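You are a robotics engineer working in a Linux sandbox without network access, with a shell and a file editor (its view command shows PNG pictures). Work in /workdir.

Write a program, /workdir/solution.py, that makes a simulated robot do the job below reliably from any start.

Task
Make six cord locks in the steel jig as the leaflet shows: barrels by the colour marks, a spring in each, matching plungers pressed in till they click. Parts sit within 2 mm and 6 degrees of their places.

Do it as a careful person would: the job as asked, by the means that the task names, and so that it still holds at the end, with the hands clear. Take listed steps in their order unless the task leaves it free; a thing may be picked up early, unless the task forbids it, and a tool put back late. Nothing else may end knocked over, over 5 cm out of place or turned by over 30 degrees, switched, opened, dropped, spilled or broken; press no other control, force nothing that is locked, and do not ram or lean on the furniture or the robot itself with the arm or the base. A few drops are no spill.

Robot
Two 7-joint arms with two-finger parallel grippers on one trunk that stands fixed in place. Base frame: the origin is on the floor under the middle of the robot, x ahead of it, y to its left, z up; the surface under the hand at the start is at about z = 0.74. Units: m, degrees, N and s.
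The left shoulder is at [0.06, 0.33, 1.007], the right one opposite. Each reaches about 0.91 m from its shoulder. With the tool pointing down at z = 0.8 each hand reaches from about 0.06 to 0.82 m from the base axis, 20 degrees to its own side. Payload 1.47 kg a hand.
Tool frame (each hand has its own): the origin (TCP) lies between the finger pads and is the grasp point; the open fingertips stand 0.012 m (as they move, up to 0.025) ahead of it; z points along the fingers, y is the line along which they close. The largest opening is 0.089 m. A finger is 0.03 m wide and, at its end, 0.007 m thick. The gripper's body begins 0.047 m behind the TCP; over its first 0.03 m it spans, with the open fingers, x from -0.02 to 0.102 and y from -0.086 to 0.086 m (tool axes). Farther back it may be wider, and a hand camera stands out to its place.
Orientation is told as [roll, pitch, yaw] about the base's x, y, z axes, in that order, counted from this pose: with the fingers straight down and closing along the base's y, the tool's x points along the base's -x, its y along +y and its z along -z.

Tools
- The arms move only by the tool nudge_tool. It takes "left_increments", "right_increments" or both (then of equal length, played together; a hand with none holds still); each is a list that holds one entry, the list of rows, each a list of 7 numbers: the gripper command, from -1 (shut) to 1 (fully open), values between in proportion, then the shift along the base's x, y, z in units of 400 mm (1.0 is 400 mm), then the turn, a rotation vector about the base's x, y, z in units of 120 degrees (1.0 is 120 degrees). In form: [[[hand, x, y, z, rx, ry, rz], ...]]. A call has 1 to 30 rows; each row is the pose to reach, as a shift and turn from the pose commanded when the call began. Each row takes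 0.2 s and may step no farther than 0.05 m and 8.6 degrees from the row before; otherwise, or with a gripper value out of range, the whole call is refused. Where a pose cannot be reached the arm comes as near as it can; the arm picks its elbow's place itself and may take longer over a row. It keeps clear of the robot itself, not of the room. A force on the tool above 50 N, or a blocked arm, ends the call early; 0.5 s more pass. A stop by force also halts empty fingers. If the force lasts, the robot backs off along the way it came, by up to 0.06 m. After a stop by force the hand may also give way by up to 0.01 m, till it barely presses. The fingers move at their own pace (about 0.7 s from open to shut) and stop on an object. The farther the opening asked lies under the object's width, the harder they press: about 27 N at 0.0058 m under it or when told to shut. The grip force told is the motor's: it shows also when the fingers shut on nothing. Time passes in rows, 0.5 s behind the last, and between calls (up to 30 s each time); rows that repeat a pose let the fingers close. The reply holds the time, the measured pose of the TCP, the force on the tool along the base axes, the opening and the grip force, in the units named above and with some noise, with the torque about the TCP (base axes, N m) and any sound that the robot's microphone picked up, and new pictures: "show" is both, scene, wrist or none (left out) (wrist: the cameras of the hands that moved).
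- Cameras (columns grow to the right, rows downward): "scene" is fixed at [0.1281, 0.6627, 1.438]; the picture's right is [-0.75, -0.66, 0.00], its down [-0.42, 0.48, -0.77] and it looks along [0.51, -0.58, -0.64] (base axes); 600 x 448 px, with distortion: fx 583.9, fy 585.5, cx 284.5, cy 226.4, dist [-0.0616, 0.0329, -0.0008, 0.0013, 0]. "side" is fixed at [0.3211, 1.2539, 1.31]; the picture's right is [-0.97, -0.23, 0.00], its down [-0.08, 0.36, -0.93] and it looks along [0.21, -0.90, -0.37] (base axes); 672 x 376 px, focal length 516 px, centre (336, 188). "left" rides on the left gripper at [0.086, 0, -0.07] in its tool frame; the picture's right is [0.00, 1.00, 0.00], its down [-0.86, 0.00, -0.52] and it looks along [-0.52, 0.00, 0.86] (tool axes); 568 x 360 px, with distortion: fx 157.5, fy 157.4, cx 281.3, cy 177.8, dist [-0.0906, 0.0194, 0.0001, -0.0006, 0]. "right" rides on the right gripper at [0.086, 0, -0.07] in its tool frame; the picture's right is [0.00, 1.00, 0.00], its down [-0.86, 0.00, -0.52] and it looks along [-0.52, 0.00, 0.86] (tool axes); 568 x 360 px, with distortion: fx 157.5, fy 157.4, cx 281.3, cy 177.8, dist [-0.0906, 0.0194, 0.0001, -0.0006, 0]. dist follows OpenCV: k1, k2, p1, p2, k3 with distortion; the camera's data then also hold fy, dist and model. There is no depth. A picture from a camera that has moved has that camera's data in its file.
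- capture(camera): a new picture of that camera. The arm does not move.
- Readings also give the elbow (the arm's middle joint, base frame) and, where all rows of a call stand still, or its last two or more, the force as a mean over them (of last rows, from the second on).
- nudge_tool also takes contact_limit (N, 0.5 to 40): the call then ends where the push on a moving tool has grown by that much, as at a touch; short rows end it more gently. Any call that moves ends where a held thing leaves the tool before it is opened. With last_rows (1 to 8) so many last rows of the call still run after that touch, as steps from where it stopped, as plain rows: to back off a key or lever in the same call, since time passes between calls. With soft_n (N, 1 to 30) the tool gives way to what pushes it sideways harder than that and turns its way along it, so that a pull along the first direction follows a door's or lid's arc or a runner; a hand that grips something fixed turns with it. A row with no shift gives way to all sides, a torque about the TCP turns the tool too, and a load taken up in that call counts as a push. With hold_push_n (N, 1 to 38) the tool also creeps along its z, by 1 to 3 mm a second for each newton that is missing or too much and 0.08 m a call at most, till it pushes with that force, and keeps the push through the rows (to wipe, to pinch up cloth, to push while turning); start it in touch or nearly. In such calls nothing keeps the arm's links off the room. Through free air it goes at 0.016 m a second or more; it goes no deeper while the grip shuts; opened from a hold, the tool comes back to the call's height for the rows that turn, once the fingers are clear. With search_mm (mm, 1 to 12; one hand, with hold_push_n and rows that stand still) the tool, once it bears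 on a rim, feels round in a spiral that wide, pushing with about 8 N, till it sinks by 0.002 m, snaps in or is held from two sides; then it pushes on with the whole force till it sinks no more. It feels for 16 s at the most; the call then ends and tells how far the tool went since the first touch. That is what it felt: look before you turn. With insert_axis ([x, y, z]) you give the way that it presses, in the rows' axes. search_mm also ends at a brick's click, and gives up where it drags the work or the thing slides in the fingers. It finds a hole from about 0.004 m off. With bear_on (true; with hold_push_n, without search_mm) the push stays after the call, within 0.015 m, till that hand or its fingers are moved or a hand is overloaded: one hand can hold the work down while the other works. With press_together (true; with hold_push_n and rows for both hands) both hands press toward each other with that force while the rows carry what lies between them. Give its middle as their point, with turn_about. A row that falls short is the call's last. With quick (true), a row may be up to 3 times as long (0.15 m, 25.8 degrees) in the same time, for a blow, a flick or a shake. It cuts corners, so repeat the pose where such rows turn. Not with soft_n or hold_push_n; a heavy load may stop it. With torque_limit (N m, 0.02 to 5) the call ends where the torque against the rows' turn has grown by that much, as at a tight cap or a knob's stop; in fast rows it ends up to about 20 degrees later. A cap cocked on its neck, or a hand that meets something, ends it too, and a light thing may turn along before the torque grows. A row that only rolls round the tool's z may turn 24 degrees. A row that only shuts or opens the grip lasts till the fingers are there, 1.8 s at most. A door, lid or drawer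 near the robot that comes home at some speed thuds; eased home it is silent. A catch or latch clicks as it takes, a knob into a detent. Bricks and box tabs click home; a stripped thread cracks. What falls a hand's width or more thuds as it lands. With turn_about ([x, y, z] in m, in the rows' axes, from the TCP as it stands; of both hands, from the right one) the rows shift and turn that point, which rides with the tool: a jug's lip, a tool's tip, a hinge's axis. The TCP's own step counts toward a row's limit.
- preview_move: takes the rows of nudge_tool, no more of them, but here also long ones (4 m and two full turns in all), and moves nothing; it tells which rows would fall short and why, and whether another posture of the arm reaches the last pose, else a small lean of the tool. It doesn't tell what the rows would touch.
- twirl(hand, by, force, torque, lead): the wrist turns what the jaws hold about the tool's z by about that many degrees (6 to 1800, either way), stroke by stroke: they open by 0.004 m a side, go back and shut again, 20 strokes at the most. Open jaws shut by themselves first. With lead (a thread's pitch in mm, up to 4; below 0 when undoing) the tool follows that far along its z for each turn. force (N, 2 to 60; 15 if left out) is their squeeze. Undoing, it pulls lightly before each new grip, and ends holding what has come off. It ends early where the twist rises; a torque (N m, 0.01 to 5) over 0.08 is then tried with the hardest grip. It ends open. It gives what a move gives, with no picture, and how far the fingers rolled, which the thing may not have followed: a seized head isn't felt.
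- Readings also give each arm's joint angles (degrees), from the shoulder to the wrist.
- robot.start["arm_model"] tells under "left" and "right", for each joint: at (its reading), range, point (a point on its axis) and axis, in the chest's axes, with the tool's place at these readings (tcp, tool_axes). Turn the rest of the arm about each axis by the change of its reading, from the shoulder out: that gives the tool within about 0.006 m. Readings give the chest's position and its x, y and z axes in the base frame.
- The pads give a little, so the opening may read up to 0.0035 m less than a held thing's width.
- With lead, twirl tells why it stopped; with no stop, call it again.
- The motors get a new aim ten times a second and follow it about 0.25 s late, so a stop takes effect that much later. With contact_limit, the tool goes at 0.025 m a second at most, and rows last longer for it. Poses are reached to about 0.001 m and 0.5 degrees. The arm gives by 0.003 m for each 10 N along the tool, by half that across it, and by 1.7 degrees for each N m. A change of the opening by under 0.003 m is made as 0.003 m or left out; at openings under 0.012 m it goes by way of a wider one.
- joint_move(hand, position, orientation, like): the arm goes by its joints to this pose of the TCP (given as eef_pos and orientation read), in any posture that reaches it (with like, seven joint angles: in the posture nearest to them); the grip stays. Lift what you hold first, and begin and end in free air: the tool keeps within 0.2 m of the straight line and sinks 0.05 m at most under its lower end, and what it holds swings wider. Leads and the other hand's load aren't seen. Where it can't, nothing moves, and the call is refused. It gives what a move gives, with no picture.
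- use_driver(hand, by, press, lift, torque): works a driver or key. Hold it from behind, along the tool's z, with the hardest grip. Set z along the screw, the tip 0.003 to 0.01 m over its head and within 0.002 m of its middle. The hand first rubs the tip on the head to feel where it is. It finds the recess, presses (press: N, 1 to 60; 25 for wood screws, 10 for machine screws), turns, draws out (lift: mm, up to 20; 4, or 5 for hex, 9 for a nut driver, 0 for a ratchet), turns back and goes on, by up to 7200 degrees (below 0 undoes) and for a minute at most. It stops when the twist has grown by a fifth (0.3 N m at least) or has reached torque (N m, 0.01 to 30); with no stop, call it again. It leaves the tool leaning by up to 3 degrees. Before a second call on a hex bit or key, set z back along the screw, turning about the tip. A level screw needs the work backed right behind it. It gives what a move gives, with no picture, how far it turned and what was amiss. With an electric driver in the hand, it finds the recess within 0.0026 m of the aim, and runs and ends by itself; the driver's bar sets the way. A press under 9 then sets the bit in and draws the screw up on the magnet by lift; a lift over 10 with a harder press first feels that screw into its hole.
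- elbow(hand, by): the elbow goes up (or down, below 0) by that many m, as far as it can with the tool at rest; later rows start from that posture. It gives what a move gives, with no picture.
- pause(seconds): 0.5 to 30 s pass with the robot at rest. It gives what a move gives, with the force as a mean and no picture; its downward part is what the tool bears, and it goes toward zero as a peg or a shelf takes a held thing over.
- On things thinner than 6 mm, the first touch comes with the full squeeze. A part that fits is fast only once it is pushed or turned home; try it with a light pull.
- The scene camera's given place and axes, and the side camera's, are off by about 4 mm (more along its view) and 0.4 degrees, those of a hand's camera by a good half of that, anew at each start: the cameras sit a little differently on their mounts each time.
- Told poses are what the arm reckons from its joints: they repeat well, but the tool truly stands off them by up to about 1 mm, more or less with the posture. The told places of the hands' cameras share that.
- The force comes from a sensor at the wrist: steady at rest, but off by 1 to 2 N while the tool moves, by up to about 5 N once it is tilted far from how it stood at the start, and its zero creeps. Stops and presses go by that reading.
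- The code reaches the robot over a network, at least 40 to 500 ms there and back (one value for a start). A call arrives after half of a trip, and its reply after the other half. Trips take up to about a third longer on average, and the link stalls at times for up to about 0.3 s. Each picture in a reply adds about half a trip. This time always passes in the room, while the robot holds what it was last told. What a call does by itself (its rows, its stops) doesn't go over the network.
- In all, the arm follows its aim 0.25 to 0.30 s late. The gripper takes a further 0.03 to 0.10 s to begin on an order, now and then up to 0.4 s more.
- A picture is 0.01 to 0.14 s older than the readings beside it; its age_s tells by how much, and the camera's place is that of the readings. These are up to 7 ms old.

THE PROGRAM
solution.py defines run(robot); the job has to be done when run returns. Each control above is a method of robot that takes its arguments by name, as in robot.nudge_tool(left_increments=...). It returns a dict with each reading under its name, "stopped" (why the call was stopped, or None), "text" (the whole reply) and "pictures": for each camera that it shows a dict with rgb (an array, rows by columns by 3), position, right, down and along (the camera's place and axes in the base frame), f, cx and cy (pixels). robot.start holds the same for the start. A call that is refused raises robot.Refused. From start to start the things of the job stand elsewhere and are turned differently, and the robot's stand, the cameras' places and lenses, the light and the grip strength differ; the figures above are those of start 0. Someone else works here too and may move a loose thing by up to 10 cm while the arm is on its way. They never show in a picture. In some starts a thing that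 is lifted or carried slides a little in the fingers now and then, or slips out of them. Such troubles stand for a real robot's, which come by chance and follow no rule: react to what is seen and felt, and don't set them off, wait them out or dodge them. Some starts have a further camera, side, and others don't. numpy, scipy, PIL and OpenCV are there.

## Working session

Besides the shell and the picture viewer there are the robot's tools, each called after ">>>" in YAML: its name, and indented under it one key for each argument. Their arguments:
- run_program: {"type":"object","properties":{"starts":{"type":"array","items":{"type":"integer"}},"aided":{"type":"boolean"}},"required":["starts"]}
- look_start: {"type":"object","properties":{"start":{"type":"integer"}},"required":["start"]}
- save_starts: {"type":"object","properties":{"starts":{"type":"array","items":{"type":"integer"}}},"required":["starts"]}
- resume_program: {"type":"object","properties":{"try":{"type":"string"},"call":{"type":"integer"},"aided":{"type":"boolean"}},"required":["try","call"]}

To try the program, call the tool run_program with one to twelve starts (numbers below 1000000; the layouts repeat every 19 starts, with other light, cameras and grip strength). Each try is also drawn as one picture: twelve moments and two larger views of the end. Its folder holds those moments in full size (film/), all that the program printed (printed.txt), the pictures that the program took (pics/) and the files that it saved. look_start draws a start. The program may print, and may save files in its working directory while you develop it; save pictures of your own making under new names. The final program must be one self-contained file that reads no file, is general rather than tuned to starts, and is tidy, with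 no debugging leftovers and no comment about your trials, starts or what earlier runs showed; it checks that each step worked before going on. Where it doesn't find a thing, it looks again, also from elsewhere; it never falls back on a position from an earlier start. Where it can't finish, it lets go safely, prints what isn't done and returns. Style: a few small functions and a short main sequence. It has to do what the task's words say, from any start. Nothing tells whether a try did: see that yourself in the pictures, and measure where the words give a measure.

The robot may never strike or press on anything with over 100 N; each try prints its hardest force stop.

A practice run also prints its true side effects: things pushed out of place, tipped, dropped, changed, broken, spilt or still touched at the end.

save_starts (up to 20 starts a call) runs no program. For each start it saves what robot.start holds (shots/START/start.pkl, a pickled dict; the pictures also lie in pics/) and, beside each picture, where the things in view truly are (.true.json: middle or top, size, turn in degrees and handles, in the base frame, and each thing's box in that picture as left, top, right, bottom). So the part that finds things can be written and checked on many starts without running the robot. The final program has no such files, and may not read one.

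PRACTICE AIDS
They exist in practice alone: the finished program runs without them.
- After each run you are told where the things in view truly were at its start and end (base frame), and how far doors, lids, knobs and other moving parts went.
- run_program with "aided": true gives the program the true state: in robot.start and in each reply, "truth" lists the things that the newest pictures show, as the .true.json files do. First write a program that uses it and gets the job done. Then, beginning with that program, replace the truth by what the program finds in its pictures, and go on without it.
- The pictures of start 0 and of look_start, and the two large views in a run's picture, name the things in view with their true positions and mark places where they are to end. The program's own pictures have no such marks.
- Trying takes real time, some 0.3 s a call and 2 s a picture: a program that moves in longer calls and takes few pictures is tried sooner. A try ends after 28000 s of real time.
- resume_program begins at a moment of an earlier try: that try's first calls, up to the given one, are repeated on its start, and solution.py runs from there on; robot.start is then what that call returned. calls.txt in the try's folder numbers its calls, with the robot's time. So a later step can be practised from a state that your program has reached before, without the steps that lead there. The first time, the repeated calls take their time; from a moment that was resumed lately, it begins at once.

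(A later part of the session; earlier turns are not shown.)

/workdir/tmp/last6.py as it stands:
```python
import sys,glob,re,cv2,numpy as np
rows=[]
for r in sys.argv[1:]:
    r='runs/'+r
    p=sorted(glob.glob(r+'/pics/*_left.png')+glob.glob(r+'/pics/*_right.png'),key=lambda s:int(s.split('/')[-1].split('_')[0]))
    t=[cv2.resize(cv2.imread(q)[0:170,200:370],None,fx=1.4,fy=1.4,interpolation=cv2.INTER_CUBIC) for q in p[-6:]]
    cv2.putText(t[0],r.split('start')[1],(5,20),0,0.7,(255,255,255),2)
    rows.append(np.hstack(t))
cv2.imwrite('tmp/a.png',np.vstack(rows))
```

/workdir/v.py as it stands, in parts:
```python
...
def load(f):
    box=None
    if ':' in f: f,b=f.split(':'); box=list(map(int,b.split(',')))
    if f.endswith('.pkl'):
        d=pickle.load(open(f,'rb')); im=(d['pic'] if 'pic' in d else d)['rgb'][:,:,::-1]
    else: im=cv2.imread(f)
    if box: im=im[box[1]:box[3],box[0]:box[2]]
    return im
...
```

>>> run_program:
  starts: [88,89,90,91,92,93,94,95,96,97,98,99]
  aided: false

```text
start 88: the program ran to its end; ended at 1078 s after 543 calls; force stops 0; side effects: none; picture: runs/047_start88/film.png
truly, at the start (base frame, m): steel lock jig middle [0.568, 0.248, 0.75], turned 67.0 degrees; red flat barrel middle [0.465, 0.433, 0.755], turned 174.0 degrees; large lock spring middle [0.407, 0.096, 0.749], turned -143.0 degrees; blue flat barrel middle [0.656, 0.419, 0.755], turned 84.0 degrees; large lock spring middle [0.461, 0.075, 0.749], turned -90.0 degrees; yellow flat barrel middle [0.397, 0.455, 0.755], turned 16.0 degrees; large lock spring middle [0.518, -0.039, 0.756], turned 10.0 degrees; blue flat barrel middle [0.713, 0.371, 0.755], turned 170.0 degrees; large lock spring middle [0.518, -0.07, 0.756],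 turned 60.0 degrees; yellow flat barrel middle [0.699, 0.537, 0.755], turned 153.0 degrees; large lock spring middle [0.518, -0.101, 0.756], turned 110.0 degrees; red flat barrel middle [0.712, 0.441, 0.755], turned -11.0 degrees; large lock spring middle [0.474, -0.102, 0.745], turned 105.0 degrees; red flat plunger middle [0.757, -0.067, 0.748], turned 13.0 degrees; blue flat plunger middle [0.572, 0.003, 0.761], turned -90.0 degrees; yellow flat plunger middle [0.715, -0.045, 0.748], turned -83.0 degrees
truly, at the end (base frame, m): steel lock jig middle [0.568, 0.248, 0.75], turned 67.0 degrees; red flat barrel middle [0.521, 0.149, 0.765], turned -113.0 degrees; large lock spring middle [0.538, 0.19, 0.761], turned -116.0 degrees; blue flat barrel middle [0.571, 0.271, 0.765], turned 67.0 degrees; large lock spring middle [0.521, 0.149, 0.761], turned -84.0 degrees; yellow flat barrel middle [0.554, 0.23, 0.765], turned 67.0 degrees; blue flat barrel middle [0.537, 0.19, 0.765], turned 67.0 degrees; yellow flat barrel middle [0.588, 0.312, 0.765], turned -113.0 degrees; red flat barrel middle [0.605, 0.352, 0.765], turned -113.0 degrees; red flat plunger middle [0.605, 0.352, 0.785], turned 67.0 degrees; blue flat plunger middle [0.537, 0.19, 0.785], turned -112.0 degrees; yellow flat plunger middle [0.588, 0.312, 0.785], turned 68.0 degrees; blue flat plunger middle [0.571, 0.271, 0.785], turned -113.0 degrees; yellow flat plunger middle [0.554, 0.23, 0.785], turned 67.0 degrees; red flat plunger middle [0.521, 0.149, 0.785], turned -113.0 degrees; orange back stop middle [0.495, -0.445, 0.746], turned -10.0 degrees
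6 of 6 cord locks are made.

start 89: the program ran to its end; ended at 908 s after 507 calls; force stops 0; side effects: none; picture: runs/047_start89/film.png
truly, at the start (base frame, m): steel lock jig middle [0.621, 0.223, 0.75], turned -25.0 degrees; red flat barrel middle [0.591, 0.41, 0.755], turned -48.0 degrees; large lock spring middle [0.512, 0.1, 0.749], turned 86.0 degrees; blue flat barrel middle [0.532, 0.613, 0.755], turned -79.0 degrees; large lock spring middle [0.48, 0.102, 0.749], turned 37.0 degrees; yellow flat barrel middle [0.558, 0.489, 0.755], turned -22.0 degrees; large lock spring middle [0.498, 0.03, 0.749], turned 166.0 degrees; blue flat barrel middle [0.732, 0.452, 0.755], turned -165.0 degrees; large lock spring middle [0.533, -0.083, 0.749], turned 93.0 degrees; yellow flat barrel middle [0.747, 0.527, 0.755], turned -35.0 degrees; large lock spring middle [0.603, -0.123, 0.749], turned -31.0 degrees; red flat barrel middle [0.637, 0.491, 0.755], turned 147.0 degrees; large lock spring middle [0.524, -0.169, 0.749], turned -174.0 degrees; red flat plunger middle [0.718, -0.005, 0.761], turned -90.0 degrees; blue flat plunger middle [0.643, 0.113, 0.748], turned -126.0 degrees; yellow flat plunger middle [0.822, -0.058, 0.748], turned 98.0 degrees
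truly, at the end (base frame, m): steel lock jig middle [0.621, 0.223, 0.75], turned -25.0 degrees; red flat barrel middle [0.524, 0.276, 0.765], turned -26.0 degrees; large lock spring middle [0.524, 0.275, 0.761], turned 170.0 degrees; blue flat barrel middle [0.644, 0.22, 0.765], turned 154.0 degrees; large lock spring middle [0.564, 0.257, 0.761], turned 155.0 degrees; yellow flat barrel middle [0.604, 0.238, 0.765], turned -25.0 degrees; large lock spring middle [0.604, 0.238, 0.761], turned -102.0 degrees; blue flat barrel middle [0.564, 0.257, 0.765], turned 155.0 degrees; large lock spring middle [0.643, 0.219, 0.761], turned -160.0 degrees; yellow flat barrel middle [0.683, 0.2, 0.765], turned -25.0 degrees; large lock spring middle [0.723, 0.182, 0.761], turned 59.0 degrees; red flat barrel middle [0.723, 0.182, 0.765], turned 155.0 degrees; large lock spring middle [0.684, 0.2, 0.761], turned -82.0 degrees; red flat plunger middle [0.723, 0.182, 0.785], turned -25.0 degrees; blue flat plunger middle [0.644, 0.22, 0.785], turned 155.0 degrees; yellow flat plunger middle [0.683, 0.2, 0.785], turned -25.0 degrees
6 of 6 cord locks are made.

start 90: the program ran to its end; ended at 869 s after 484 calls; force stops 0; side effects: none; picture: runs/047_start90/film.png
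truly, at the start (base frame, m): steel lock jig middle [0.587, 0.178, 0.75], turned 112.0 degrees; red flat barrel middle [0.364, 0.349, 0.755], turned -80.0 degrees; large lock spring middle [0.518, -0.027, 0.756], turned -90.0 degrees; blue flat barrel middle [0.525, 0.518, 0.755], turned 177.0 degrees; large lock spring middle [0.343, -0.013, 0.749], turned 102.0 degrees; yellow flat barrel middle [0.51, 0.466, 0.755], turned 170.0 degrees; blue flat barrel middle [0.651, 0.372, 0.755], turned 149.0 degrees; large lock spring middle [0.404, -0.099, 0.749], turned -26.0 degrees; yellow flat barrel middle [0.583, 0.48, 0.755], turned 115.0 degrees; large lock spring middle [0.47, -0.149, 0.749], turned -60.0 degrees; red flat barrel middle [0.57, 0.412, 0.755], turned -118.0 degrees; large lock spring middle [0.393, -0.241, 0.749], turned -126.0 degrees; red flat plunger middle [0.723, -0.18, 0.748], turned 180.0 degrees; blue flat plunger middle [0.572, -0.047, 0.761], turned -90.0 degrees; yellow flat plunger middle [0.602, -0.229, 0.748], turned -177.0 degrees; blue flat plunger middle [0.687, -0.246, 0.748], turned -150.0 degrees
truly, at the end (base frame, m): steel lock jig middle [0.587, 0.178, 0.75], turned 112.0 degrees; red flat barrel middle [0.541, 0.278, 0.765], turned -68.0 degrees; large lock spring middle [0.622, 0.073, 0.761], turned -22.0 degrees; blue flat barrel middle [0.573, 0.196, 0.765], turned 112.0 degrees; large lock spring middle [0.591, 0.156, 0.761], turned 158.0 degrees; yellow flat barrel middle [0.59, 0.155, 0.765], turned 112.0 degrees; blue flat barrel middle [0.607, 0.115, 0.765], turned 112.0 degrees; large lock spring middle [0.573, 0.196, 0.761], turned 29.0 degrees; yellow flat barrel middle [0.557, 0.237, 0.765], turned 112.0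 degrees; large lock spring middle [0.557, 0.238, 0.761], turned 12.0 degrees; red flat barrel middle [0.623, 0.074, 0.765], turned 112.0 degrees; large lock spring middle [0.541, 0.278, 0.761], turned -60.0 degrees; red flat plunger middle [0.541, 0.278, 0.785], turned -68.0 degrees; blue flat plunger middle [0.607, 0.115, 0.785], turned -68.0 degrees; yellow flat plunger middle [0.557, 0.237, 0.785], turned -68.0 degrees; blue flat plunger middle [0.573, 0.196, 0.785], turned -68.0 degrees
6 of 6 cord locks are made.

start 91: the program ran to its end; ended at 970 s after 524 calls; force stops 0; side effects: none; picture: runs/047_start91/film.png
truly, at the start (base frame, m): steel lock jig middle [0.481, 0.124, 0.75], turned 154.0 degrees; red flat barrel middle [0.44, 0.399, 0.755], turned -140.0 degrees; large lock spring middle [0.396, 0.001, 0.749], turned -14.0 degrees; blue flat barrel middle [0.508, 0.503, 0.755], turned 51.0 degrees; large lock spring middle [0.446, 0.001, 0.749], turned 70.0 degrees; yellow flat barrel middle [0.334, 0.339, 0.755], turned -8.0 degrees; large lock spring middle [0.379, -0.034, 0.749], turned 154.0 degrees; blue flat barrel middle [0.494, 0.338, 0.755], turned -128.0 degrees; large lock spring middle [0.518, -0.12, 0.756], turned 60.0 degrees; yellow flat barrel middle [0.745, 0.442, 0.755], turned -137.0 degrees; large lock spring middle [0.34, -0.104, 0.749], turned -72.0 degrees; red flat barrel middle [0.614, 0.335, 0.755], turned -67.0 degrees; large lock spring middle [0.518, -0.182, 0.756], turned 160.0 degrees; red flat plunger middle [0.656, -0.127, 0.748], turned 174.0 degrees; blue flat plunger middle [0.535, 0.016, 0.748], turned 143.0 degrees; yellow flat plunger middle [0.618, -0.163, 0.761], turned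 -90.0 degrees
truly, at the end (base frame, m): steel lock jig middle [0.481, 0.124, 0.75], turned 154.0 degrees; red flat barrel middle [0.38, 0.168, 0.765], turned 154.0 degrees; large lock spring middle [0.538, 0.09, 0.761], turned -81.0 degrees; blue flat barrel middle [0.459, 0.128, 0.765], turned -26.0 degrees; large lock spring middle [0.577, 0.07, 0.761], turned 78.0 degrees; yellow flat barrel middle [0.498, 0.109, 0.765], turned -26.0 degrees; large lock spring middle [0.499, 0.11, 0.761], turned 161.0 degrees; blue flat barrel middle [0.538, 0.09, 0.765], turned 153.0 degrees; yellow flat barrel middle [0.42, 0.148, 0.765], turned 154.0 degrees; red flat barrel middle [0.577, 0.07, 0.765], turned -26.0 degrees; red flat plunger middle [0.38, 0.168, 0.785], turned -25.0 degrees; blue flat plunger middle [0.459, 0.128, 0.785], turned -26.0 degrees; yellow flat plunger middle [0.42, 0.148, 0.785], turned -26.0 degrees; blue flat plunger middle [0.538, 0.09, 0.785], turned 154.0 degrees; yellow flat plunger middle [0.498, 0.109, 0.785], turned -26.0 degrees; red flat plunger middle [0.577, 0.07, 0.785], turned -26.0 degrees
6 of 6 cord locks are made.

start 92: the program ran to its end; ended at 919 s after 477 calls; force stops 0; side effects: none; picture: runs/047_start92/film.png
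truly, at the start (base frame, m): steel lock jig middle [0.629, 0.088, 0.75], turned 120.0 degrees; red flat barrel middle [0.455, 0.181, 0.755], turned 39.0 degrees; large lock spring middle [0.6, -0.089, 0.749], turned 169.0 degrees; blue flat barrel middle [0.597, 0.34, 0.755], turned -155.0 degrees; large lock spring middle [0.415, 0.049, 0.749], turned -64.0 degrees; yellow flat barrel middle [0.504, 0.25, 0.755], turned -97.0 degrees; large lock spring middle [0.545, -0.224, 0.749], turned 138.0 degrees; blue flat barrel middle [0.778, 0.331, 0.755], turned 169.0 degrees; large lock spring middle [0.419, -0.193, 0.749], turned 18.0 degrees; yellow flat barrel middle [0.612, 0.255, 0.755], turned 180.0 degrees; large lock spring middle [0.565, -0.322, 0.749], turned -52.0 degrees; red flat barrel middle [0.56, 0.281, 0.755], turned 103.0 degrees; large lock spring middle [0.648, -0.303, 0.749], turned 38.0 degrees; red flat plunger middle [0.748, -0.176, 0.761], turned -91.0 degrees; blue flat plunger middle [0.703, -0.118, 0.761], turned -91.0 degrees; yellow flat plunger middle [0.747, -0.234, 0.761], turned -91.0 degrees
truly, at the end (base frame, m): steel lock jig middle [0.629, 0.088, 0.75], turned 120.0 degrees; red flat barrel middle [0.678, -0.01, 0.765], turned -60.0 degrees; blue flat barrel middle [0.657, 0.028, 0.765], turned 120.0 degrees; large lock spring middle [0.657, 0.028, 0.761], turned 23.0 degrees; yellow flat barrel middle [0.591, 0.142, 0.765], turned -60.0 degrees; blue flat barrel middle [0.613, 0.104, 0.765], turned 120.0 degrees; large lock spring middle [0.612, 0.104, 0.761], turned 93.0 degrees; yellow flat barrel middle [0.635, 0.066, 0.765], turned 120.0 degrees; red flat barrel middle [0.569, 0.181, 0.765], turned 120.0 degrees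; red flat plunger middle [0.569, 0.181, 0.785], turned -60.0 degrees; blue flat plunger middle [0.657, 0.028, 0.785], turned -60.0 degrees; yellow flat plunger middle [0.591, 0.142, 0.785], turned -61.0 degrees; blue flat plunger middle [0.613, 0.104, 0.785], turned -60.0 degrees; yellow flat plunger middle [0.635, 0.066, 0.785], turned -60.0 degrees; red flat plunger middle [0.678, -0.01, 0.785], turned -60.0 degrees; purple pack middle [0.613, 0.52, 0.75], turned 1.0 degrees
Trouble: the spring isn't where it seemed to be
6 of 6 cord locks are made.

start 93: the program ran to its end; ended at 932 s after 522 calls; force stops 0; side effects: none; picture: runs/047_start93/film.png
truly, at the start (base frame, m): steel lock jig middle [0.624, 0.048, 0.75], turned 34.0 degrees; red flat barrel middle [0.527, 0.21, 0.755], turned 93.0 degrees; large lock spring middle [0.453, -0.019, 0.749], turned -149.0 degrees; blue flat barrel middle [0.685, 0.408, 0.755], turned -80.0 degrees; large lock spring middle [0.605, -0.077, 0.749], turned 156.0 degrees; yellow flat barrel middle [0.622, 0.413, 0.755], turned 47.0 degrees; large lock spring middle [0.568, -0.189, 0.756], turned 10.0 degrees; blue flat barrel middle [0.741, 0.229, 0.755], turned 120.0 degrees; large lock spring middle [0.45, -0.082, 0.749], turned 165.0 degrees; yellow flat barrel middle [0.684, 0.234, 0.755], turned 93.0 degrees; large lock spring middle [0.568, -0.251, 0.756], turned 110.0 degrees; red flat barrel middle [0.572, 0.363, 0.755], turned 20.0 degrees; large lock spring middle [0.541, -0.319, 0.745], turned 174.0 degrees; red flat plunger middle [0.707, -0.23, 0.748], turned 9.0 degrees; blue flat plunger middle [0.622, -0.147, 0.761], turned -90.0 degrees; yellow flat plunger middle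 [0.662, -0.351, 0.748], turned -147.0 degrees
truly, at the end (base frame, m): steel lock jig middle [0.624, 0.048, 0.75], turned 34.0 degrees; red flat barrel middle [0.53, -0.007, 0.765], turned 34.0 degrees; large lock spring middle [0.566, 0.018, 0.761], turned -164.0 degrees; blue flat barrel middle [0.64, 0.065, 0.765], turned -147.0 degrees; large lock spring middle [0.53, -0.008, 0.761], turned -114.0 degrees; yellow flat barrel middle [0.676, 0.09, 0.765], turned 33.0 degrees; blue flat barrel middle [0.566, 0.017, 0.765], turned -147.0 degrees; yellow flat barrel middle [0.603, 0.041, 0.765], turned 33.0 degrees; red flat barrel middle [0.713, 0.114, 0.765], turned 33.0 degrees; red flat plunger middle [0.713, 0.114, 0.785], turned 33.0 degrees; blue flat plunger middle [0.566, 0.017, 0.785], turned -147.0 degrees; yellow flat plunger middle [0.676, 0.09, 0.785], turned 34.0 degrees; blue flat plunger middle [0.64, 0.065, 0.785], turned -146.0 degrees; yellow flat plunger middle [0.603, 0.041, 0.785], turned -146.0 degrees; red flat plunger middle [0.53, -0.007, 0.785], turned 34.0 degrees; purple pack middle [0.563, 0.52, 0.75], turned 1.0 degrees
6 of 6 cord locks are made.

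start 94: the program ran to its end; ended at 964 s after 523 calls; force stops 0; side effects: none; picture: runs/047_start94/film.png
truly, at the start (base frame, m): steel lock jig middle [0.602, 0.312, 0.75], turned 163.0 degrees; red flat barrel middle [0.583, 0.443, 0.755], turned 14.0 degrees; large lock spring middle [0.554, 0.152, 0.756], turned -91.0 degrees; blue flat barrel middle [0.722, 0.482, 0.755], turned -117.0 degrees; large lock spring middle [0.554, 0.121, 0.756], turned -41.0 degrees; yellow flat barrel middle [0.545, 0.528, 0.755], turned -81.0 degrees; large lock spring middle [0.553, 0.09, 0.756], turned 9.0 degrees; blue flat barrel middle [0.676, 0.473, 0.755], turned -159.0 degrees; large lock spring middle [0.552, 0.059, 0.756], turned 59.0 degrees; yellow flat barrel middle [0.628, 0.632, 0.755], turned -30.0 degrees; large lock spring middle [0.552, 0.028, 0.756], turned 109.0 degrees; red flat barrel middle [0.503, 0.466, 0.755], turned 63.0 degrees; large lock spring middle [0.409, -0.045, 0.749], turned -10.0 degrees; red flat plunger middle [0.834, 0.043, 0.748], turned -63.0 degrees; blue flat plunger middle [0.608, 0.131, 0.761], turned -91.0 degrees; yellow flat plunger middle [0.804, -0.081, 0.748], turned -121.0 degrees
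truly, at the end (base frame, m): steel lock jig middle [0.602, 0.312, 0.75], turned 163.0 degrees; red flat barrel middle [0.706, 0.275, 0.765], turned -17.0 degrees; blue flat barrel middle [0.579, 0.313, 0.765], turned 163.0 degrees; yellow flat barrel middle [0.621, 0.3, 0.765], turned 163.0 degrees; blue flat barrel middle [0.664, 0.288, 0.765], turned 163.0 degrees; yellow flat barrel middle [0.538, 0.326, 0.765], turned -17.0 degrees; red flat barrel middle [0.495, 0.338, 0.765], turned -17.0 degrees; red flat plunger middle [0.495, 0.338, 0.785], turned -17.0 degrees; blue flat plunger middle [0.664, 0.288, 0.785], turned -16.0 degrees; yellow flat plunger middle [0.538, 0.326, 0.785], turned -16.0 degrees; blue flat plunger middle [0.579, 0.313, 0.785], turned 164.0 degrees; yellow flat plunger middle [0.621, 0.3, 0.785], turned -17.0 degrees; red flat plunger middle [0.706, 0.275, 0.785], turned -17.0 degrees; orange back stop middle [0.545, -0.395, 0.746], turned -10.0 degrees; press tool base middle [0.615, -0.538, 0.801], turned -90.0 degrees; silver stripper plate middle [0.58, -0.268, 0.758], turned -87.0 degrees
6 of 6 cord locks are made.

start 95: the program ran to its end; ended at 1026 s after 590 calls; force stops 0; side effects: none; picture: runs/047_start95/film.png
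truly, at the start (base frame, m): steel lock jig middle [0.699, 0.16, 0.75], turned 102.0 degrees; red flat barrel middle [0.619, 0.361, 0.755], turned -143.0 degrees; large lock spring middle [0.525, 0.015, 0.749], turned -101.0 degrees; blue flat barrel middle [0.703, 0.478, 0.755], turned -97.0 degrees; large lock spring middle [0.622, -0.064, 0.756], turned -41.0 degrees; yellow flat barrel middle [0.593, 0.429, 0.755], turned -163.0 degrees; large lock spring middle [0.534, -0.153, 0.749], turned -164.0 degrees; blue flat barrel middle [0.689, 0.335, 0.755], turned -23.0 degrees; large lock spring middle [0.621, -0.126, 0.756], turned 59.0 degrees; yellow flat barrel middle [0.684, 0.431, 0.755], turned -71.0 degrees; large lock spring middle [0.626, -0.236, 0.749], turned -40.0 degrees; red flat barrel middle [0.573, 0.275, 0.755], turned 110.0 degrees; large lock spring middle [0.538, -0.115, 0.749], turned -96.0 degrees; red flat plunger middle [0.721, -0.111, 0.761], turned -91.0 degrees; blue flat plunger middle [0.676, -0.053, 0.761], turned -91.0 degrees; yellow flat plunger middle [0.882, -0.132, 0.748], turned -152.0 degrees
truly, at the end (base frame, m): steel lock jig middle [0.699, 0.16, 0.75], turned 102.0 degrees; red flat barrel middle [0.671, 0.266, 0.765], turned -78.0 degrees; large lock spring middle [0.715, 0.051, 0.761], turned -36.0 degrees; blue flat barrel middle [0.689, 0.18, 0.765], turned 102.0 degrees; yellow flat barrel middle [0.68, 0.223, 0.765], turned 102.0 degrees; blue flat barrel middle [0.707, 0.094, 0.765], turned -78.0 degrees; yellow flat barrel middle [0.698, 0.137, 0.765], turned -78.0 degrees; red flat barrel middle [0.715, 0.051, 0.765], turned 102.0 degrees; red flat plunger middle [0.671, 0.266, 0.785], turned -79.0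 degrees; blue flat plunger middle [0.707, 0.094, 0.785], turned -78.0 degrees; yellow flat plunger middle [0.68, 0.223, 0.785], turned 102.0 degrees; blue flat plunger middle [0.689, 0.18, 0.785], turned -78.0 degrees; yellow flat plunger middle [0.698, 0.137, 0.785], turned -78.0 degrees; red flat plunger middle [0.715, 0.051, 0.785], turned -78.0 degrees; orange back stop middle [0.595, -0.495, 0.746], turned -10.0 degrees; silver stripper plate middle [0.63, -0.368, 0.758], turned -87.0 degrees
Trouble: the spring has jammed in pocket 1
6 of 6 cord locks are made.

start 96: the program ran to its end; ended at 867 s after 501 calls; force stops 0; side effects: none; picture: runs/047_start96/film.png
truly, at the start (base frame, m): steel lock jig middle [0.626, 0.221, 0.75], turned 36.0 degrees; red flat barrel middle [0.618, 0.455, 0.755], turned -110.0 degrees; blue flat barrel middle [0.573, 0.455, 0.755], turned 150.0 degrees; yellow flat barrel middle [0.396, 0.381, 0.755], turned -86.0 degrees; blue flat barrel middle [0.687, 0.442, 0.755], turned -75.0 degrees; large lock spring middle [0.43, -0.082, 0.749], turned 97.0 degrees; yellow flat barrel middle [0.806, 0.455, 0.755], turned 173.0 degrees; red flat barrel middle [0.577, 0.393, 0.755], turned 71.0 degrees; red flat plunger middle [0.673, -0.047, 0.761], turned -91.0 degrees; blue flat plunger middle [0.628, 0.012, 0.761], turned -91.0 degrees; yellow flat plunger middle [0.798, -0.182, 0.748], turned -9.0 degrees; blue flat plunger middle [0.642, -0.219, 0.748], turned 125.0 degrees; yellow flat plunger middle [0.627, -0.046, 0.761], turned -91.0 degrees; red flat plunger middle [0.765, -0.059, 0.748], turned 90.0 degrees; silver stripper plate middle [0.58, -0.368, 0.758], turned -87.0 degrees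; black counting board middle [0.623, -0.046, 0.747], turned -91.0 degrees
truly, at the end (base frame, m): steel lock jig middle [0.626, 0.221, 0.75], turned 36.0 degrees; red flat barrel middle [0.712, 0.291, 0.765], turned -145.0 degrees; blue flat barrel middle [0.641, 0.239, 0.765], turned 36.0 degrees; yellow flat barrel middle [0.605, 0.213, 0.765], turned -144.0 degrees; blue flat barrel middle [0.569, 0.187, 0.765], turned 36.0 degrees; yellow flat barrel middle [0.676, 0.265, 0.765], turned -144.0 degrees; red flat barrel middle [0.534, 0.162, 0.765], turned 35.0 degrees; red flat plunger middle [0.534, 0.162, 0.785], turned -144.0 degrees; blue flat plunger middle [0.569, 0.187, 0.785], turned -145.0 degrees; yellow flat plunger middle [0.676, 0.265, 0.785], turned 36.0 degrees; blue flat plunger middle [0.641, 0.239, 0.785], turned 36.0 degrees; yellow flat plunger middle [0.605, 0.213, 0.785], turned -144.0 degrees; red flat plunger middle [0.712, 0.291, 0.785], turned 35.0 degrees; orange back stop middle [0.545, -0.495, 0.746], turned -10.0 degrees; silver stripper plate middle [0.58, -0.368, 0.758], turned -87.0 degrees; purple pack middle [0.563, 0.62, 0.75], turned 1.0 degrees
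6 of 6 cord locks are made.

start 97: the program ran to its end; ended at 793 s after 442 calls; force stops 0; side effects: none; picture: runs/047_start97/film.png
truly, at the start (base frame, m): steel lock jig middle [0.606, 0.165, 0.75], turned 151.0 degrees; red flat barrel middle [0.623, 0.347, 0.755], turned -141.0 degrees; large lock spring middle [0.686, -0.03, 0.749], turned -179.0 degrees; blue flat barrel middle [0.567, 0.376, 0.755], turned -91.0 degrees; large lock spring middle [0.473, 0.008, 0.749], turned -175.0 degrees; yellow flat barrel middle [0.503, 0.399, 0.755], turned 119.0 degrees; large lock spring middle [0.463, -0.127, 0.749], turned 93.0 degrees; blue flat barrel middle [0.683, 0.305, 0.755], turned -24.0 degrees; large lock spring middle [0.37, -0.079, 0.749], turned -72.0 degrees; yellow flat barrel middle [0.708, 0.465, 0.755], turned 129.0 degrees; large lock spring middle [0.401, -0.14, 0.749], turned -7.0 degrees; red flat barrel middle [0.572, 0.318, 0.755], turned -97.0 degrees; large lock spring middle [0.385, -0.252, 0.749], turned 36.0 degrees; red flat plunger middle [0.668, -0.155, 0.761], turned -90.0 degrees; blue flat plunger middle [0.622, -0.097, 0.761], turned -90.0 degrees; yellow flat plunger middle [0.727, -0.311, 0.748], turned 180.0 degrees
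truly, at the end (base frame, m): steel lock jig middle [0.606, 0.165, 0.75], turned 151.0 degrees; red flat barrel middle [0.507, 0.213, 0.765], turned 151.0 degrees; large lock spring middle [0.661, 0.129, 0.761], turned -115.0 degrees; blue flat barrel middle [0.584, 0.17, 0.765], turned -29.0 degrees; large lock spring middle [0.7, 0.107, 0.761], turned -81.0 degrees; yellow flat barrel middle [0.623, 0.149, 0.765], turned 151.0 degrees; large lock spring middle [0.623, 0.149, 0.761], turned -169.0 degrees; blue flat barrel middle [0.661, 0.129, 0.765], turned -29.0 degrees; large lock spring middle [0.583, 0.17, 0.761], turned 42.0 degrees; yellow flat barrel middle [0.546, 0.192, 0.765], turned 151.0 degrees; large lock spring middle [0.546, 0.191, 0.761], turned 95.0 degrees; red flat barrel middle [0.7, 0.107, 0.765], turned -29.0 degrees; large lock spring middle [0.508, 0.212, 0.761], turned 167.0 degrees; red flat plunger middle [0.507, 0.213, 0.785], turned -29.0 degrees; blue flat plunger middle [0.661, 0.129, 0.785], turned -29.0 degrees; yellow flat plunger middle [0.546, 0.192, 0.785], turned -29.0 degrees
6 of 6 cord locks are made.

start 98: the program ran to its end; ended at 794 s after 465 calls; force stops 0; side effects: none; picture: runs/047_start98/film.png
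truly, at the start (base frame, m): steel lock jig middle [0.561, 0.261, 0.75], turned -5.0 degrees; red flat barrel middle [0.562, 0.386, 0.755], turned -84.0 degrees; large lock spring middle [0.601, 0.148, 0.749], turned -58.0 degrees; blue flat barrel middle [0.613, 0.537, 0.755], turned 25.0 degrees; large lock spring middle [0.489, 0.071, 0.749], turned 70.0 degrees; yellow flat barrel middle [0.498, 0.38, 0.755], turned 67.0 degrees; large lock spring middle [0.348, -0.021, 0.749], turned -156.0 degrees; blue flat barrel middle [0.624, 0.346, 0.755], turned -23.0 degrees; large lock spring middle [0.391, 0.04, 0.749], turned 41.0 degrees; yellow flat barrel middle [0.623, 0.39, 0.755], turned -129.0 degrees; large lock spring middle [0.553, -0.197, 0.756], turned 111.0 degrees; red flat barrel middle [0.578, 0.334, 0.755], turned 10.0 degrees; large lock spring middle [0.357, -0.144, 0.749], turned -34.0 degrees; red flat plunger middle [0.652, -0.149, 0.761], turned -89.0 degrees; blue flat plunger middle [0.606, -0.092, 0.761], turned -89.0 degrees; yellow flat plunger middle [0.653, -0.207, 0.761], turned -89.0 degrees
truly, at the end (base frame, m): steel lock jig middle [0.561, 0.261, 0.75], turned -5.0 degrees; red flat barrel middle [0.671, 0.258, 0.765], turned 175.0 degrees; large lock spring middle [0.452, 0.276, 0.761], turned -139.0 degrees; blue flat barrel middle [0.584, 0.265, 0.765], turned -5.0 degrees; large lock spring middle [0.497, 0.273, 0.761], turned 16.0 degrees; yellow flat barrel middle [0.54, 0.269, 0.765], turned -5.0 degrees; large lock spring middle [0.584, 0.264, 0.761], turned 162.0 degrees; blue flat barrel middle [0.496, 0.273, 0.765], turned -5.0 degrees; large lock spring middle [0.54, 0.268, 0.761], turned -28.0 degrees; yellow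 flat barrel middle [0.628, 0.261, 0.765], turned 175.0 degrees; large lock spring middle [0.672, 0.258, 0.761], turned 70.0 degrees; red flat barrel middle [0.452, 0.276, 0.765], turned -5.0 degrees; large lock spring middle [0.628, 0.261, 0.761], turned -84.0 degrees; red flat plunger middle [0.452, 0.276, 0.785], turned 175.0 degrees; blue flat plunger middle [0.496, 0.273, 0.785], turned -4.0 degrees; yellow flat plunger middle [0.628, 0.261, 0.785], turned -5.0 degrees
Trouble: the barrel isn't where it seemed to be
6 of 6 cord locks are made.

start 99: the program ran to its end; ended at 1296 s after 698 calls; force stops 0; side effects: none; picture: runs/047_start99/film.png
truly, at the start (base frame, m): steel lock jig middle [0.641, 0.059, 0.75], turned -19.0 degrees; red flat barrel middle [0.441, 0.272, 0.755], turned 161.0 degrees; large lock spring middle [0.428, -0.013, 0.749], turned 12.0 degrees; blue flat barrel middle [0.682, 0.463, 0.755], turned -102.0 degrees; large lock spring middle [0.506, -0.094, 0.749], turned 143.0 degrees; yellow flat barrel middle [0.682, 0.397, 0.755], turned 143.0 degrees; large lock spring middle [0.517, -0.13, 0.749], turned -56.0 degrees; blue flat barrel middle [0.608, 0.22, 0.755], turned 122.0 degrees; large lock spring middle [0.618, -0.17, 0.756], turned 60.0 degrees; yellow flat barrel middle [0.735, 0.437, 0.755], turned 22.0 degrees; large lock spring middle [0.658, -0.287, 0.749], turned 163.0 degrees; red flat barrel middle [0.742, 0.334, 0.755], turned -164.0 degrees; large lock spring middle [0.519, -0.241, 0.749], turned -100.0 degrees; red flat plunger middle [0.787, -0.169, 0.748], turned 89.0 degrees; blue flat plunger middle [0.672, -0.097, 0.761], turned -90.0 degrees; yellow flat plunger middle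 [0.875, -0.277, 0.748], turned -129.0 degrees
truly, at the end (base frame, m): steel lock jig middle [0.641, 0.059, 0.75], turned -19.0 degrees; red flat barrel middle [0.539, 0.1, 0.765], turned 161.0 degrees; large lock spring middle [0.581, 0.086, 0.761], turned -64.0 degrees; blue flat barrel middle [0.664, 0.058, 0.765], turned 161.0 degrees; large lock spring middle [0.539, 0.1, 0.761], turned 155.0 degrees; yellow flat barrel middle [0.622, 0.072, 0.765], turned 161.0 degrees; large lock spring middle [0.622, 0.072, 0.761], turned -3.0 degrees; blue flat barrel middle [0.581, 0.086, 0.765], turned 161.0 degrees; large lock spring middle [0.663, 0.057, 0.761], turned 116.0 degrees; yellow flat barrel middle [0.705, 0.043, 0.765], turned -19.0 degrees; large lock spring middle [0.747, 0.029, 0.761], turned -120.0 degrees; red flat barrel middle [0.747, 0.029, 0.765], turned 161.0 degrees; large lock spring middle [0.705, 0.044, 0.761], turned -41.0 degrees; red flat plunger middle [0.747, 0.029, 0.785], turned 161.0 degrees; blue flat plunger middle [0.581, 0.086, 0.785], turned -18.0 degrees; yellow flat plunger middle [0.705, 0.043, 0.785], turned -20.0 degrees
Trouble: the spring isn't where it seemed to be
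Trouble: the move was stopped: stopped in row 1 (right hand): the held thing left the tool; the commanded pose is now the measured one
Trouble: the plunger has slipped out of the fingers
Trouble: the hand fell short of its aim
6 of 6 cord locks are made.
```

```bash
cd /workdir && python3 tmp/last6.py 047_start88 047_start89 047_start90 047_start91 047_start92 047_start93 && cp tmp/a.png tmp/a1.png && python3 tmp/last6.py 047_start94 047_start95 047_start96 047_start97 047_start98 047_start99 && cp tmp/a.png tmp/a2.png; ls runs/047_start99 runs/047_start99/film; for s in 88 89 90 91 92 93 94 95 96 97 98 99; do echo $s $(grep -c . runs/047_start$s/calls.txt) ; done; head -5 runs/047_start99/calls.txt
```

```text
runs/047_start99:
calls.txt
film
film.png
pics
printed.txt
solution.py

runs/047_start99/film:
00_0s.png
01_36s.png
02_100s.png
03_146s.png
04_209s.png
05_294s.png
06_461s.png
07_638s.png
08_788s.png
09_924s.png
10_1140s.png
11_1296s.png
88 543
89 507
90 484
91 524
92 477
93 522
94 523
95 590
96 501
97 442
98 465
99 697
1 3.1 s joint_move
2 6.4 s joint_move
3 7.3 s nudge_tool
4 8.3 s nudge_tool
5 10.9 s nudge_tool
```

View /workdir/tmp/a1.png

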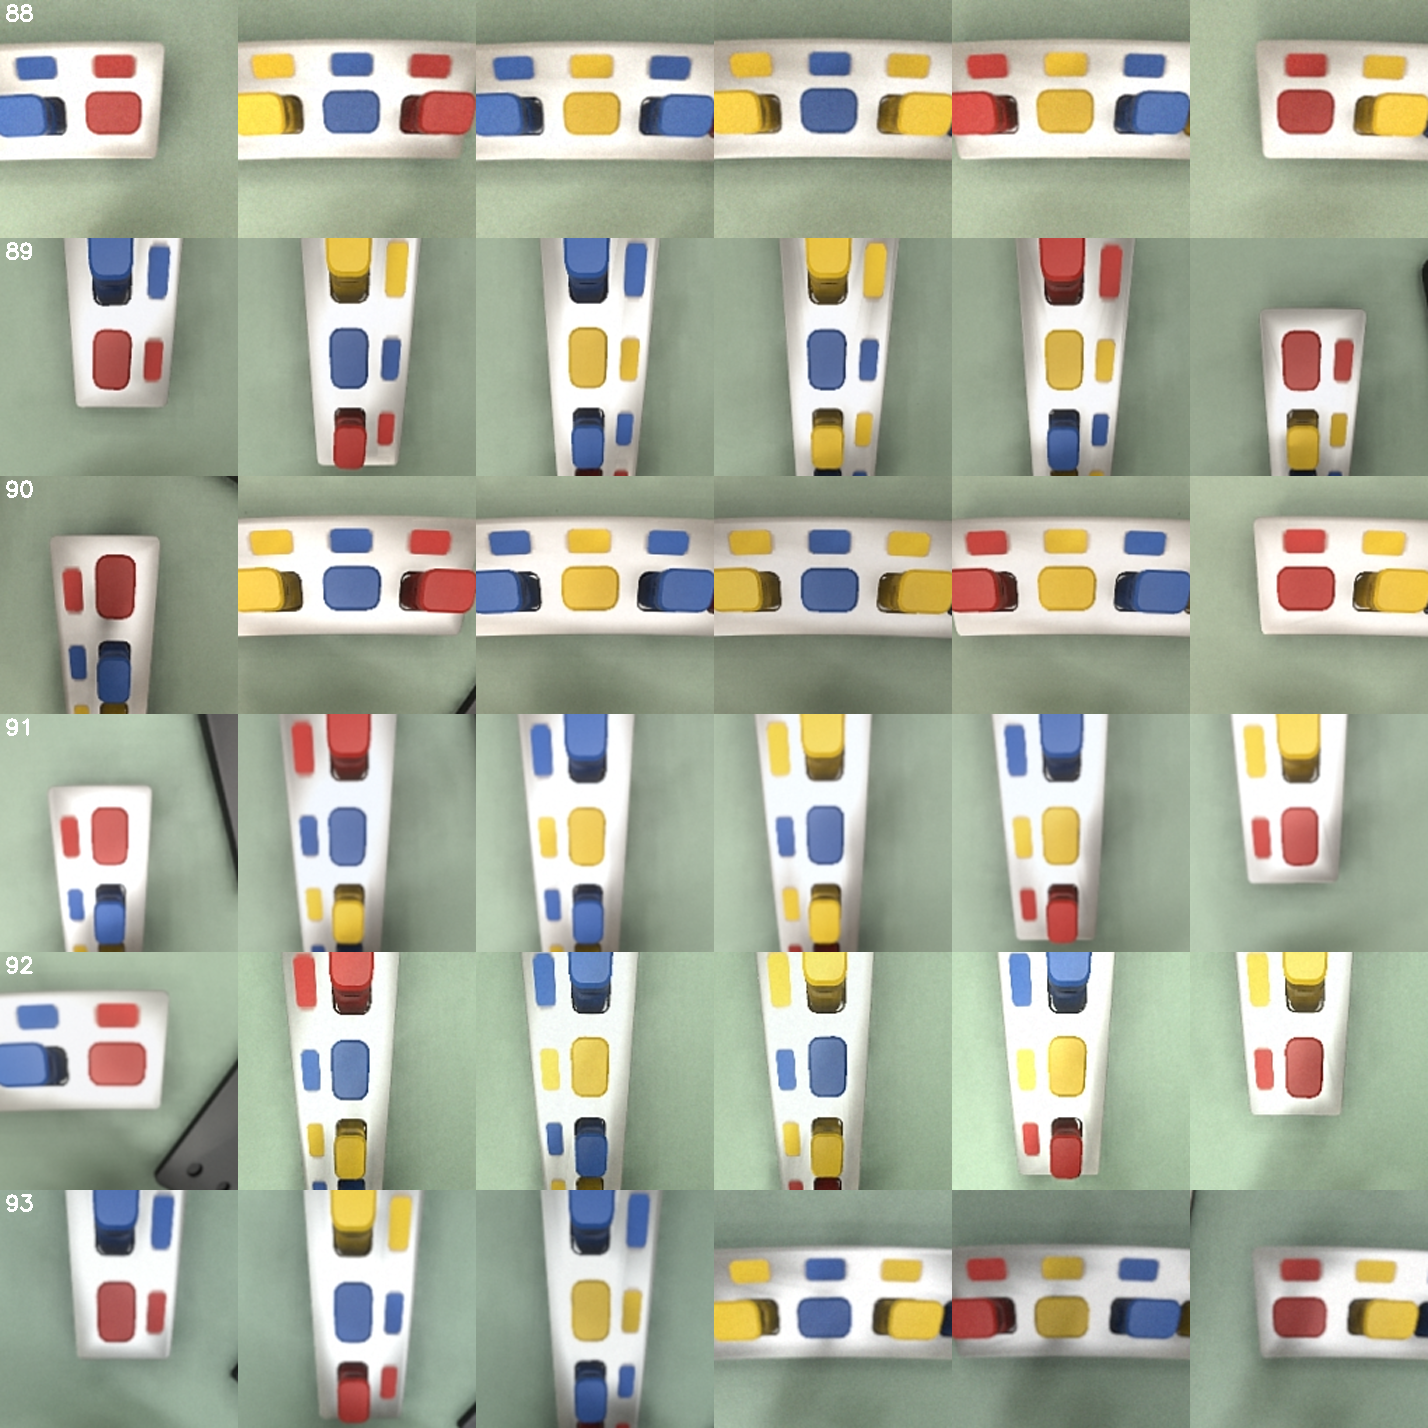

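View /workdir/tmp/a2.png

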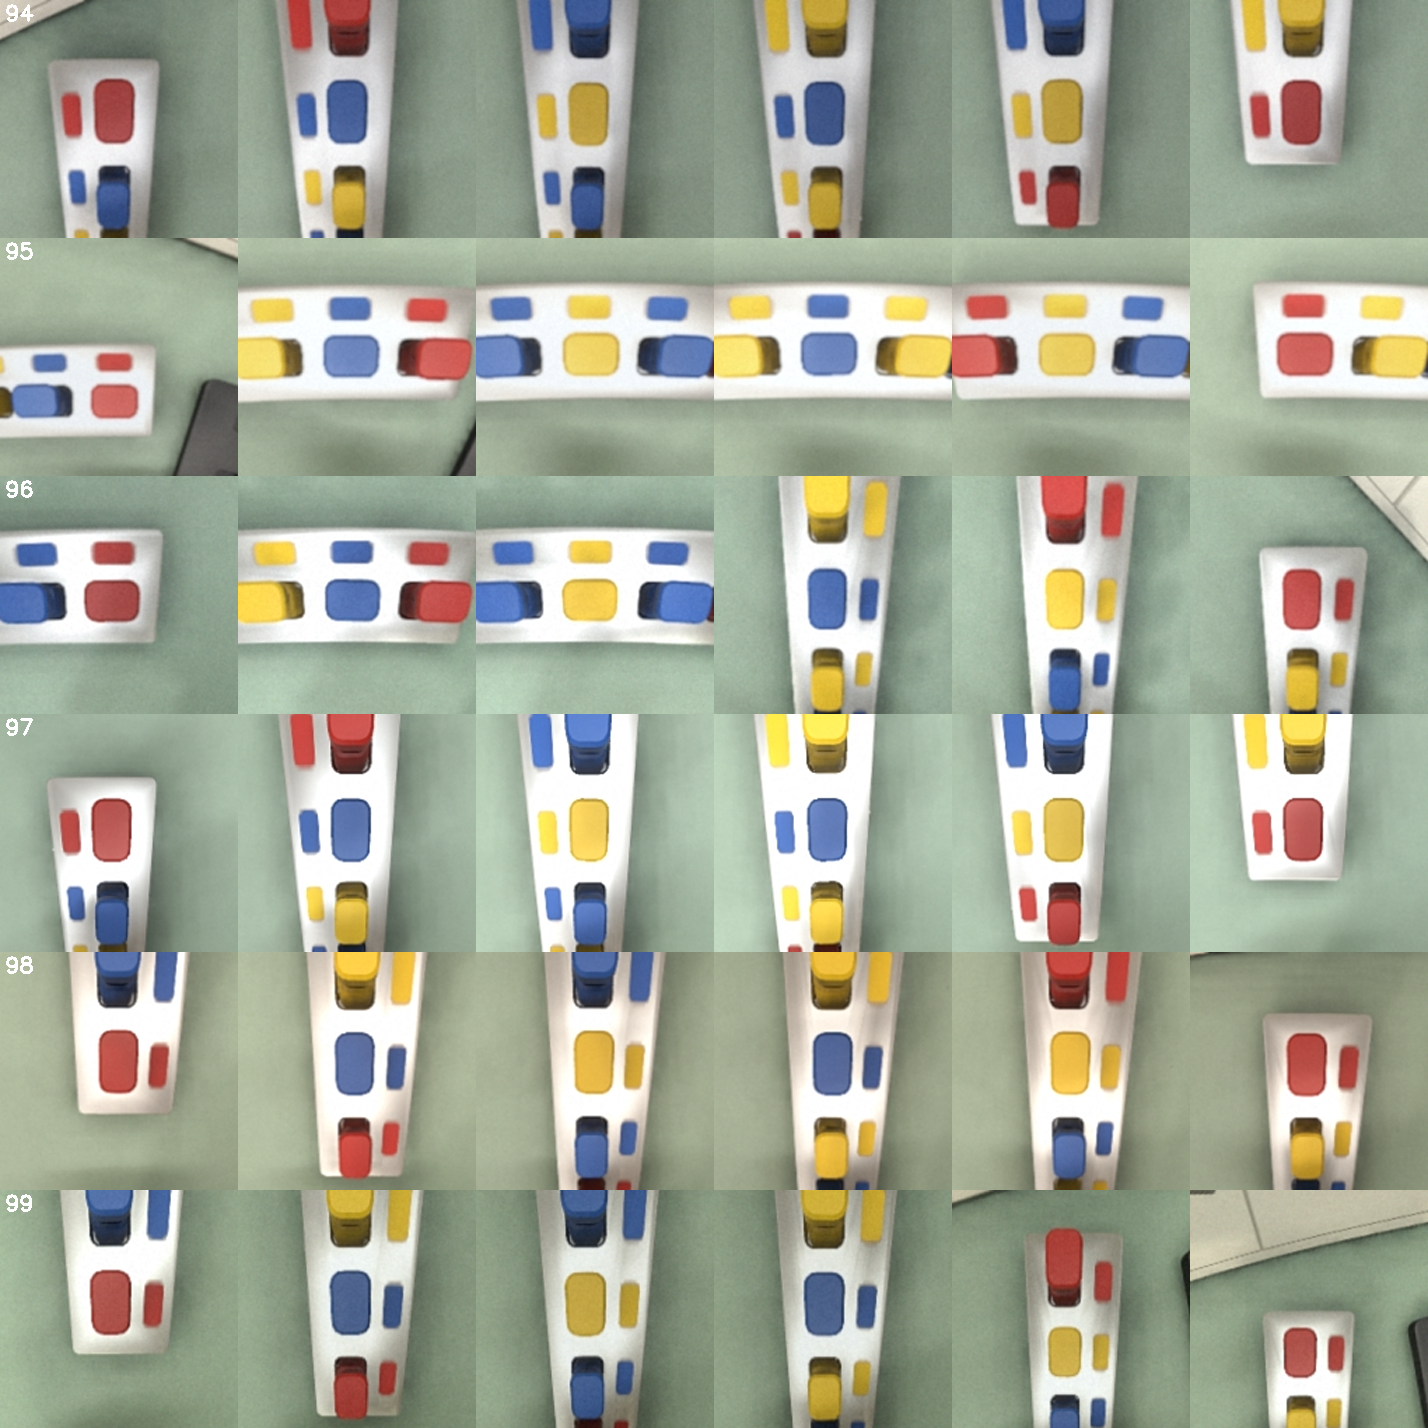

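View /workdir/runs/047_start99/film.png

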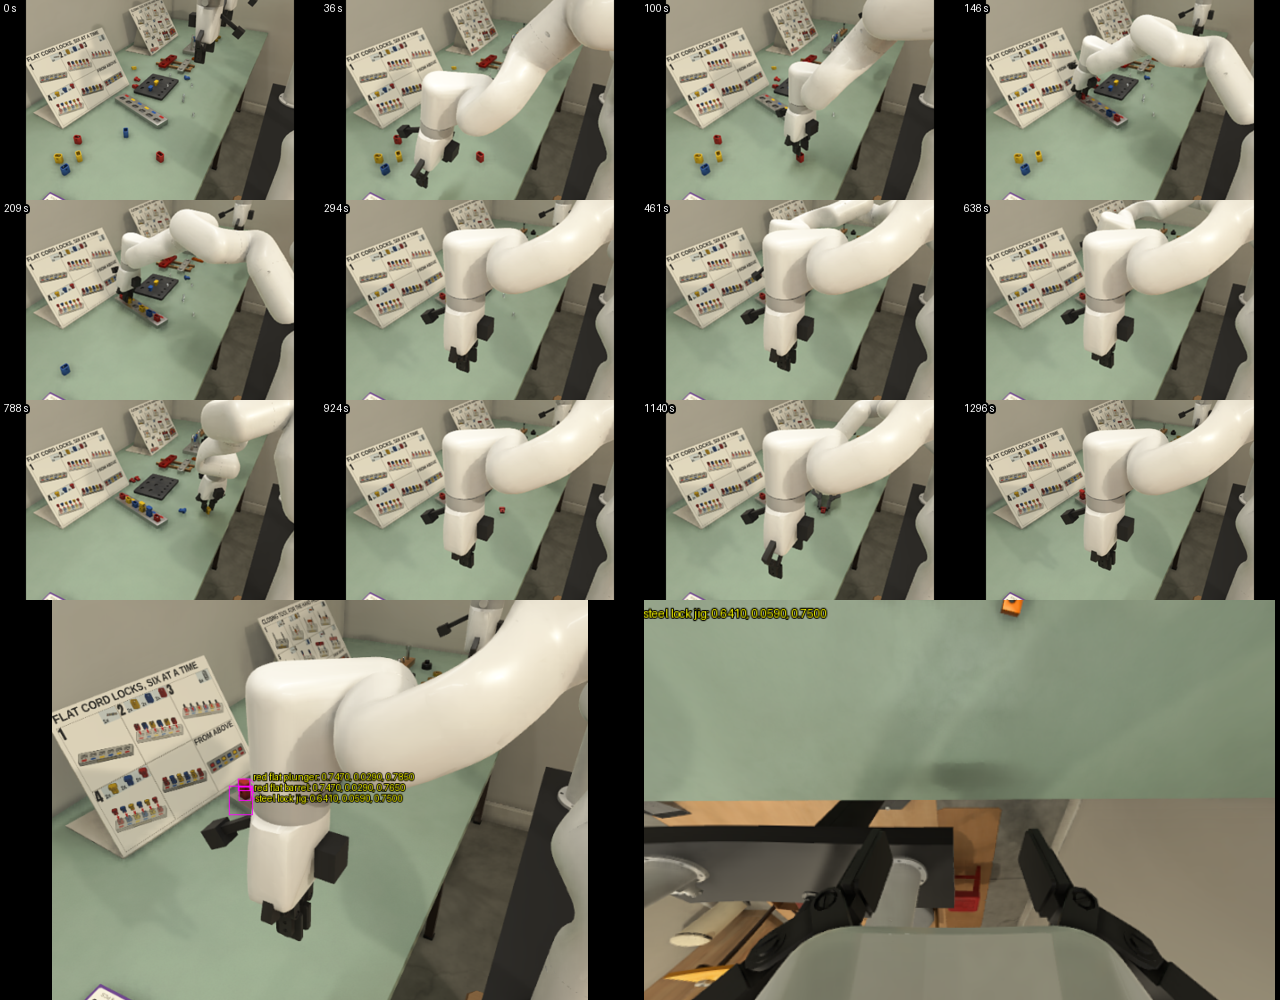

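```bash
cd /workdir && ls runs/047_start94/pics | head -6; cat runs/047_start94/pics/$(ls runs/047_start94/pics | grep json | tail -1); echo; cat > tmp/springs.py <<'EOF'
"""For each pocket: the last picture from straight above in which the plunger is not yet in."""
import sys, glob, json, re, cv2, numpy as np
JIGS = json.load(open('/workdir/tmp/jigs.json'))
rows = []
for r in sys.argv[1:]:
    x, y, yaw = JIGS[r.split('start')[1]]
    c, s = np.cos(np.radians(yaw)), np.sin(np.radians(yaw))
    pics = sorted(glob.glob(f'/workdir/runs/{r}/pics/*_left.png') + glob.glob(f'/workdir/runs/{r}/pics/*_right.png'), key=lambda q: int(q.split('/')[-1].split('_')[0]))
    cams = [(q, json.load(open(q[:-4] + '.json'))) for q in pics]
    tiles = []
    for i in range(6):
        u, v = (44 * i - 110) / 1000, 0.006
        p = np.array([x + c * u - s * v, y + s * u + c * v, 0.775])
        best = np.zeros((110, 110, 3), np.uint8)
        for q, j in cams:
            pos = np.array(j['position'])
            if np.hypot(*(pos - p)[:2]) > 0.012: continue
            A = np.array([j['right'], j['down'], j['along']])
            K = np.array([[j['f'], 0, j['cx']], [0, j['fy'], j['cy']], [0, 0, 1]])
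            px = cv2.projectPoints((A @ (p - pos))[None], np.zeros(3), np.zeros(3), K, np.array(j['dist'], float))[0].ravel()
            t = cv2.getRectSubPix(cv2.imread(q), (48, 48), tuple(map(float, px)))
            if t[19:29, 19:29].reshape(-1, 3).astype(float).std(0).max() > 7:
                best = cv2.resize(t, (110, 110), interpolation=cv2.INTER_CUBIC)
        tiles.append(best)
    cv2.putText(tiles[0], r.split('start')[1], (2, 14), 0, 0.5, (0, 0, 0), 2)
    rows.append(np.hstack(tiles))
h = (len(rows) + 1) // 2
rows += [0 * rows[0]] * (2 * h - len(rows))
cv2.imwrite('/workdir/tmp/a.png', np.hstack([np.vstack(rows[:h]), np.zeros((110 * h, 12, 3), np.uint8), np.vstack(rows[h:])]))
EOF
cat > tmp/jigs.json <<'EOF'
{"88":[0.568,0.248,67],"89":[0.621,0.223,-25.3],"90":[0.587,0.178,112],"91":[0.481,0.124,154],"92":[0.629,0.088,120],"93":[0.624,0.048,33.5],"94":[0.602,0.312,163.3],"95":[0.699,0.160,102],"96":[0.626,0.221,36],"97":[0.606,0.165,151],"98":[0.561,0.261,-5],"99":[0.641,0.059,-19]}
EOF
python3 tmp/springs.py 047_start{88..99}
```

```text
000_left.json
000_left.png
000_right.json
000_right.png
000_scene.json
000_scene.png
{"position": [0.4947, 0.339, 0.9114], "right": [-0.2784, -0.9605, 0.0063], "down": [-0.8211, 0.2414, 0.5172], "along": [-0.4982, 0.1387, -0.8559], "f": 157.5, "cx": 281.3, "cy": 177.8, "fy": 157.4, "dist": [-0.0906, 0.0194, 0.0001, -0.0006, 0], "model": "radial", "age_s": 0.019}
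```

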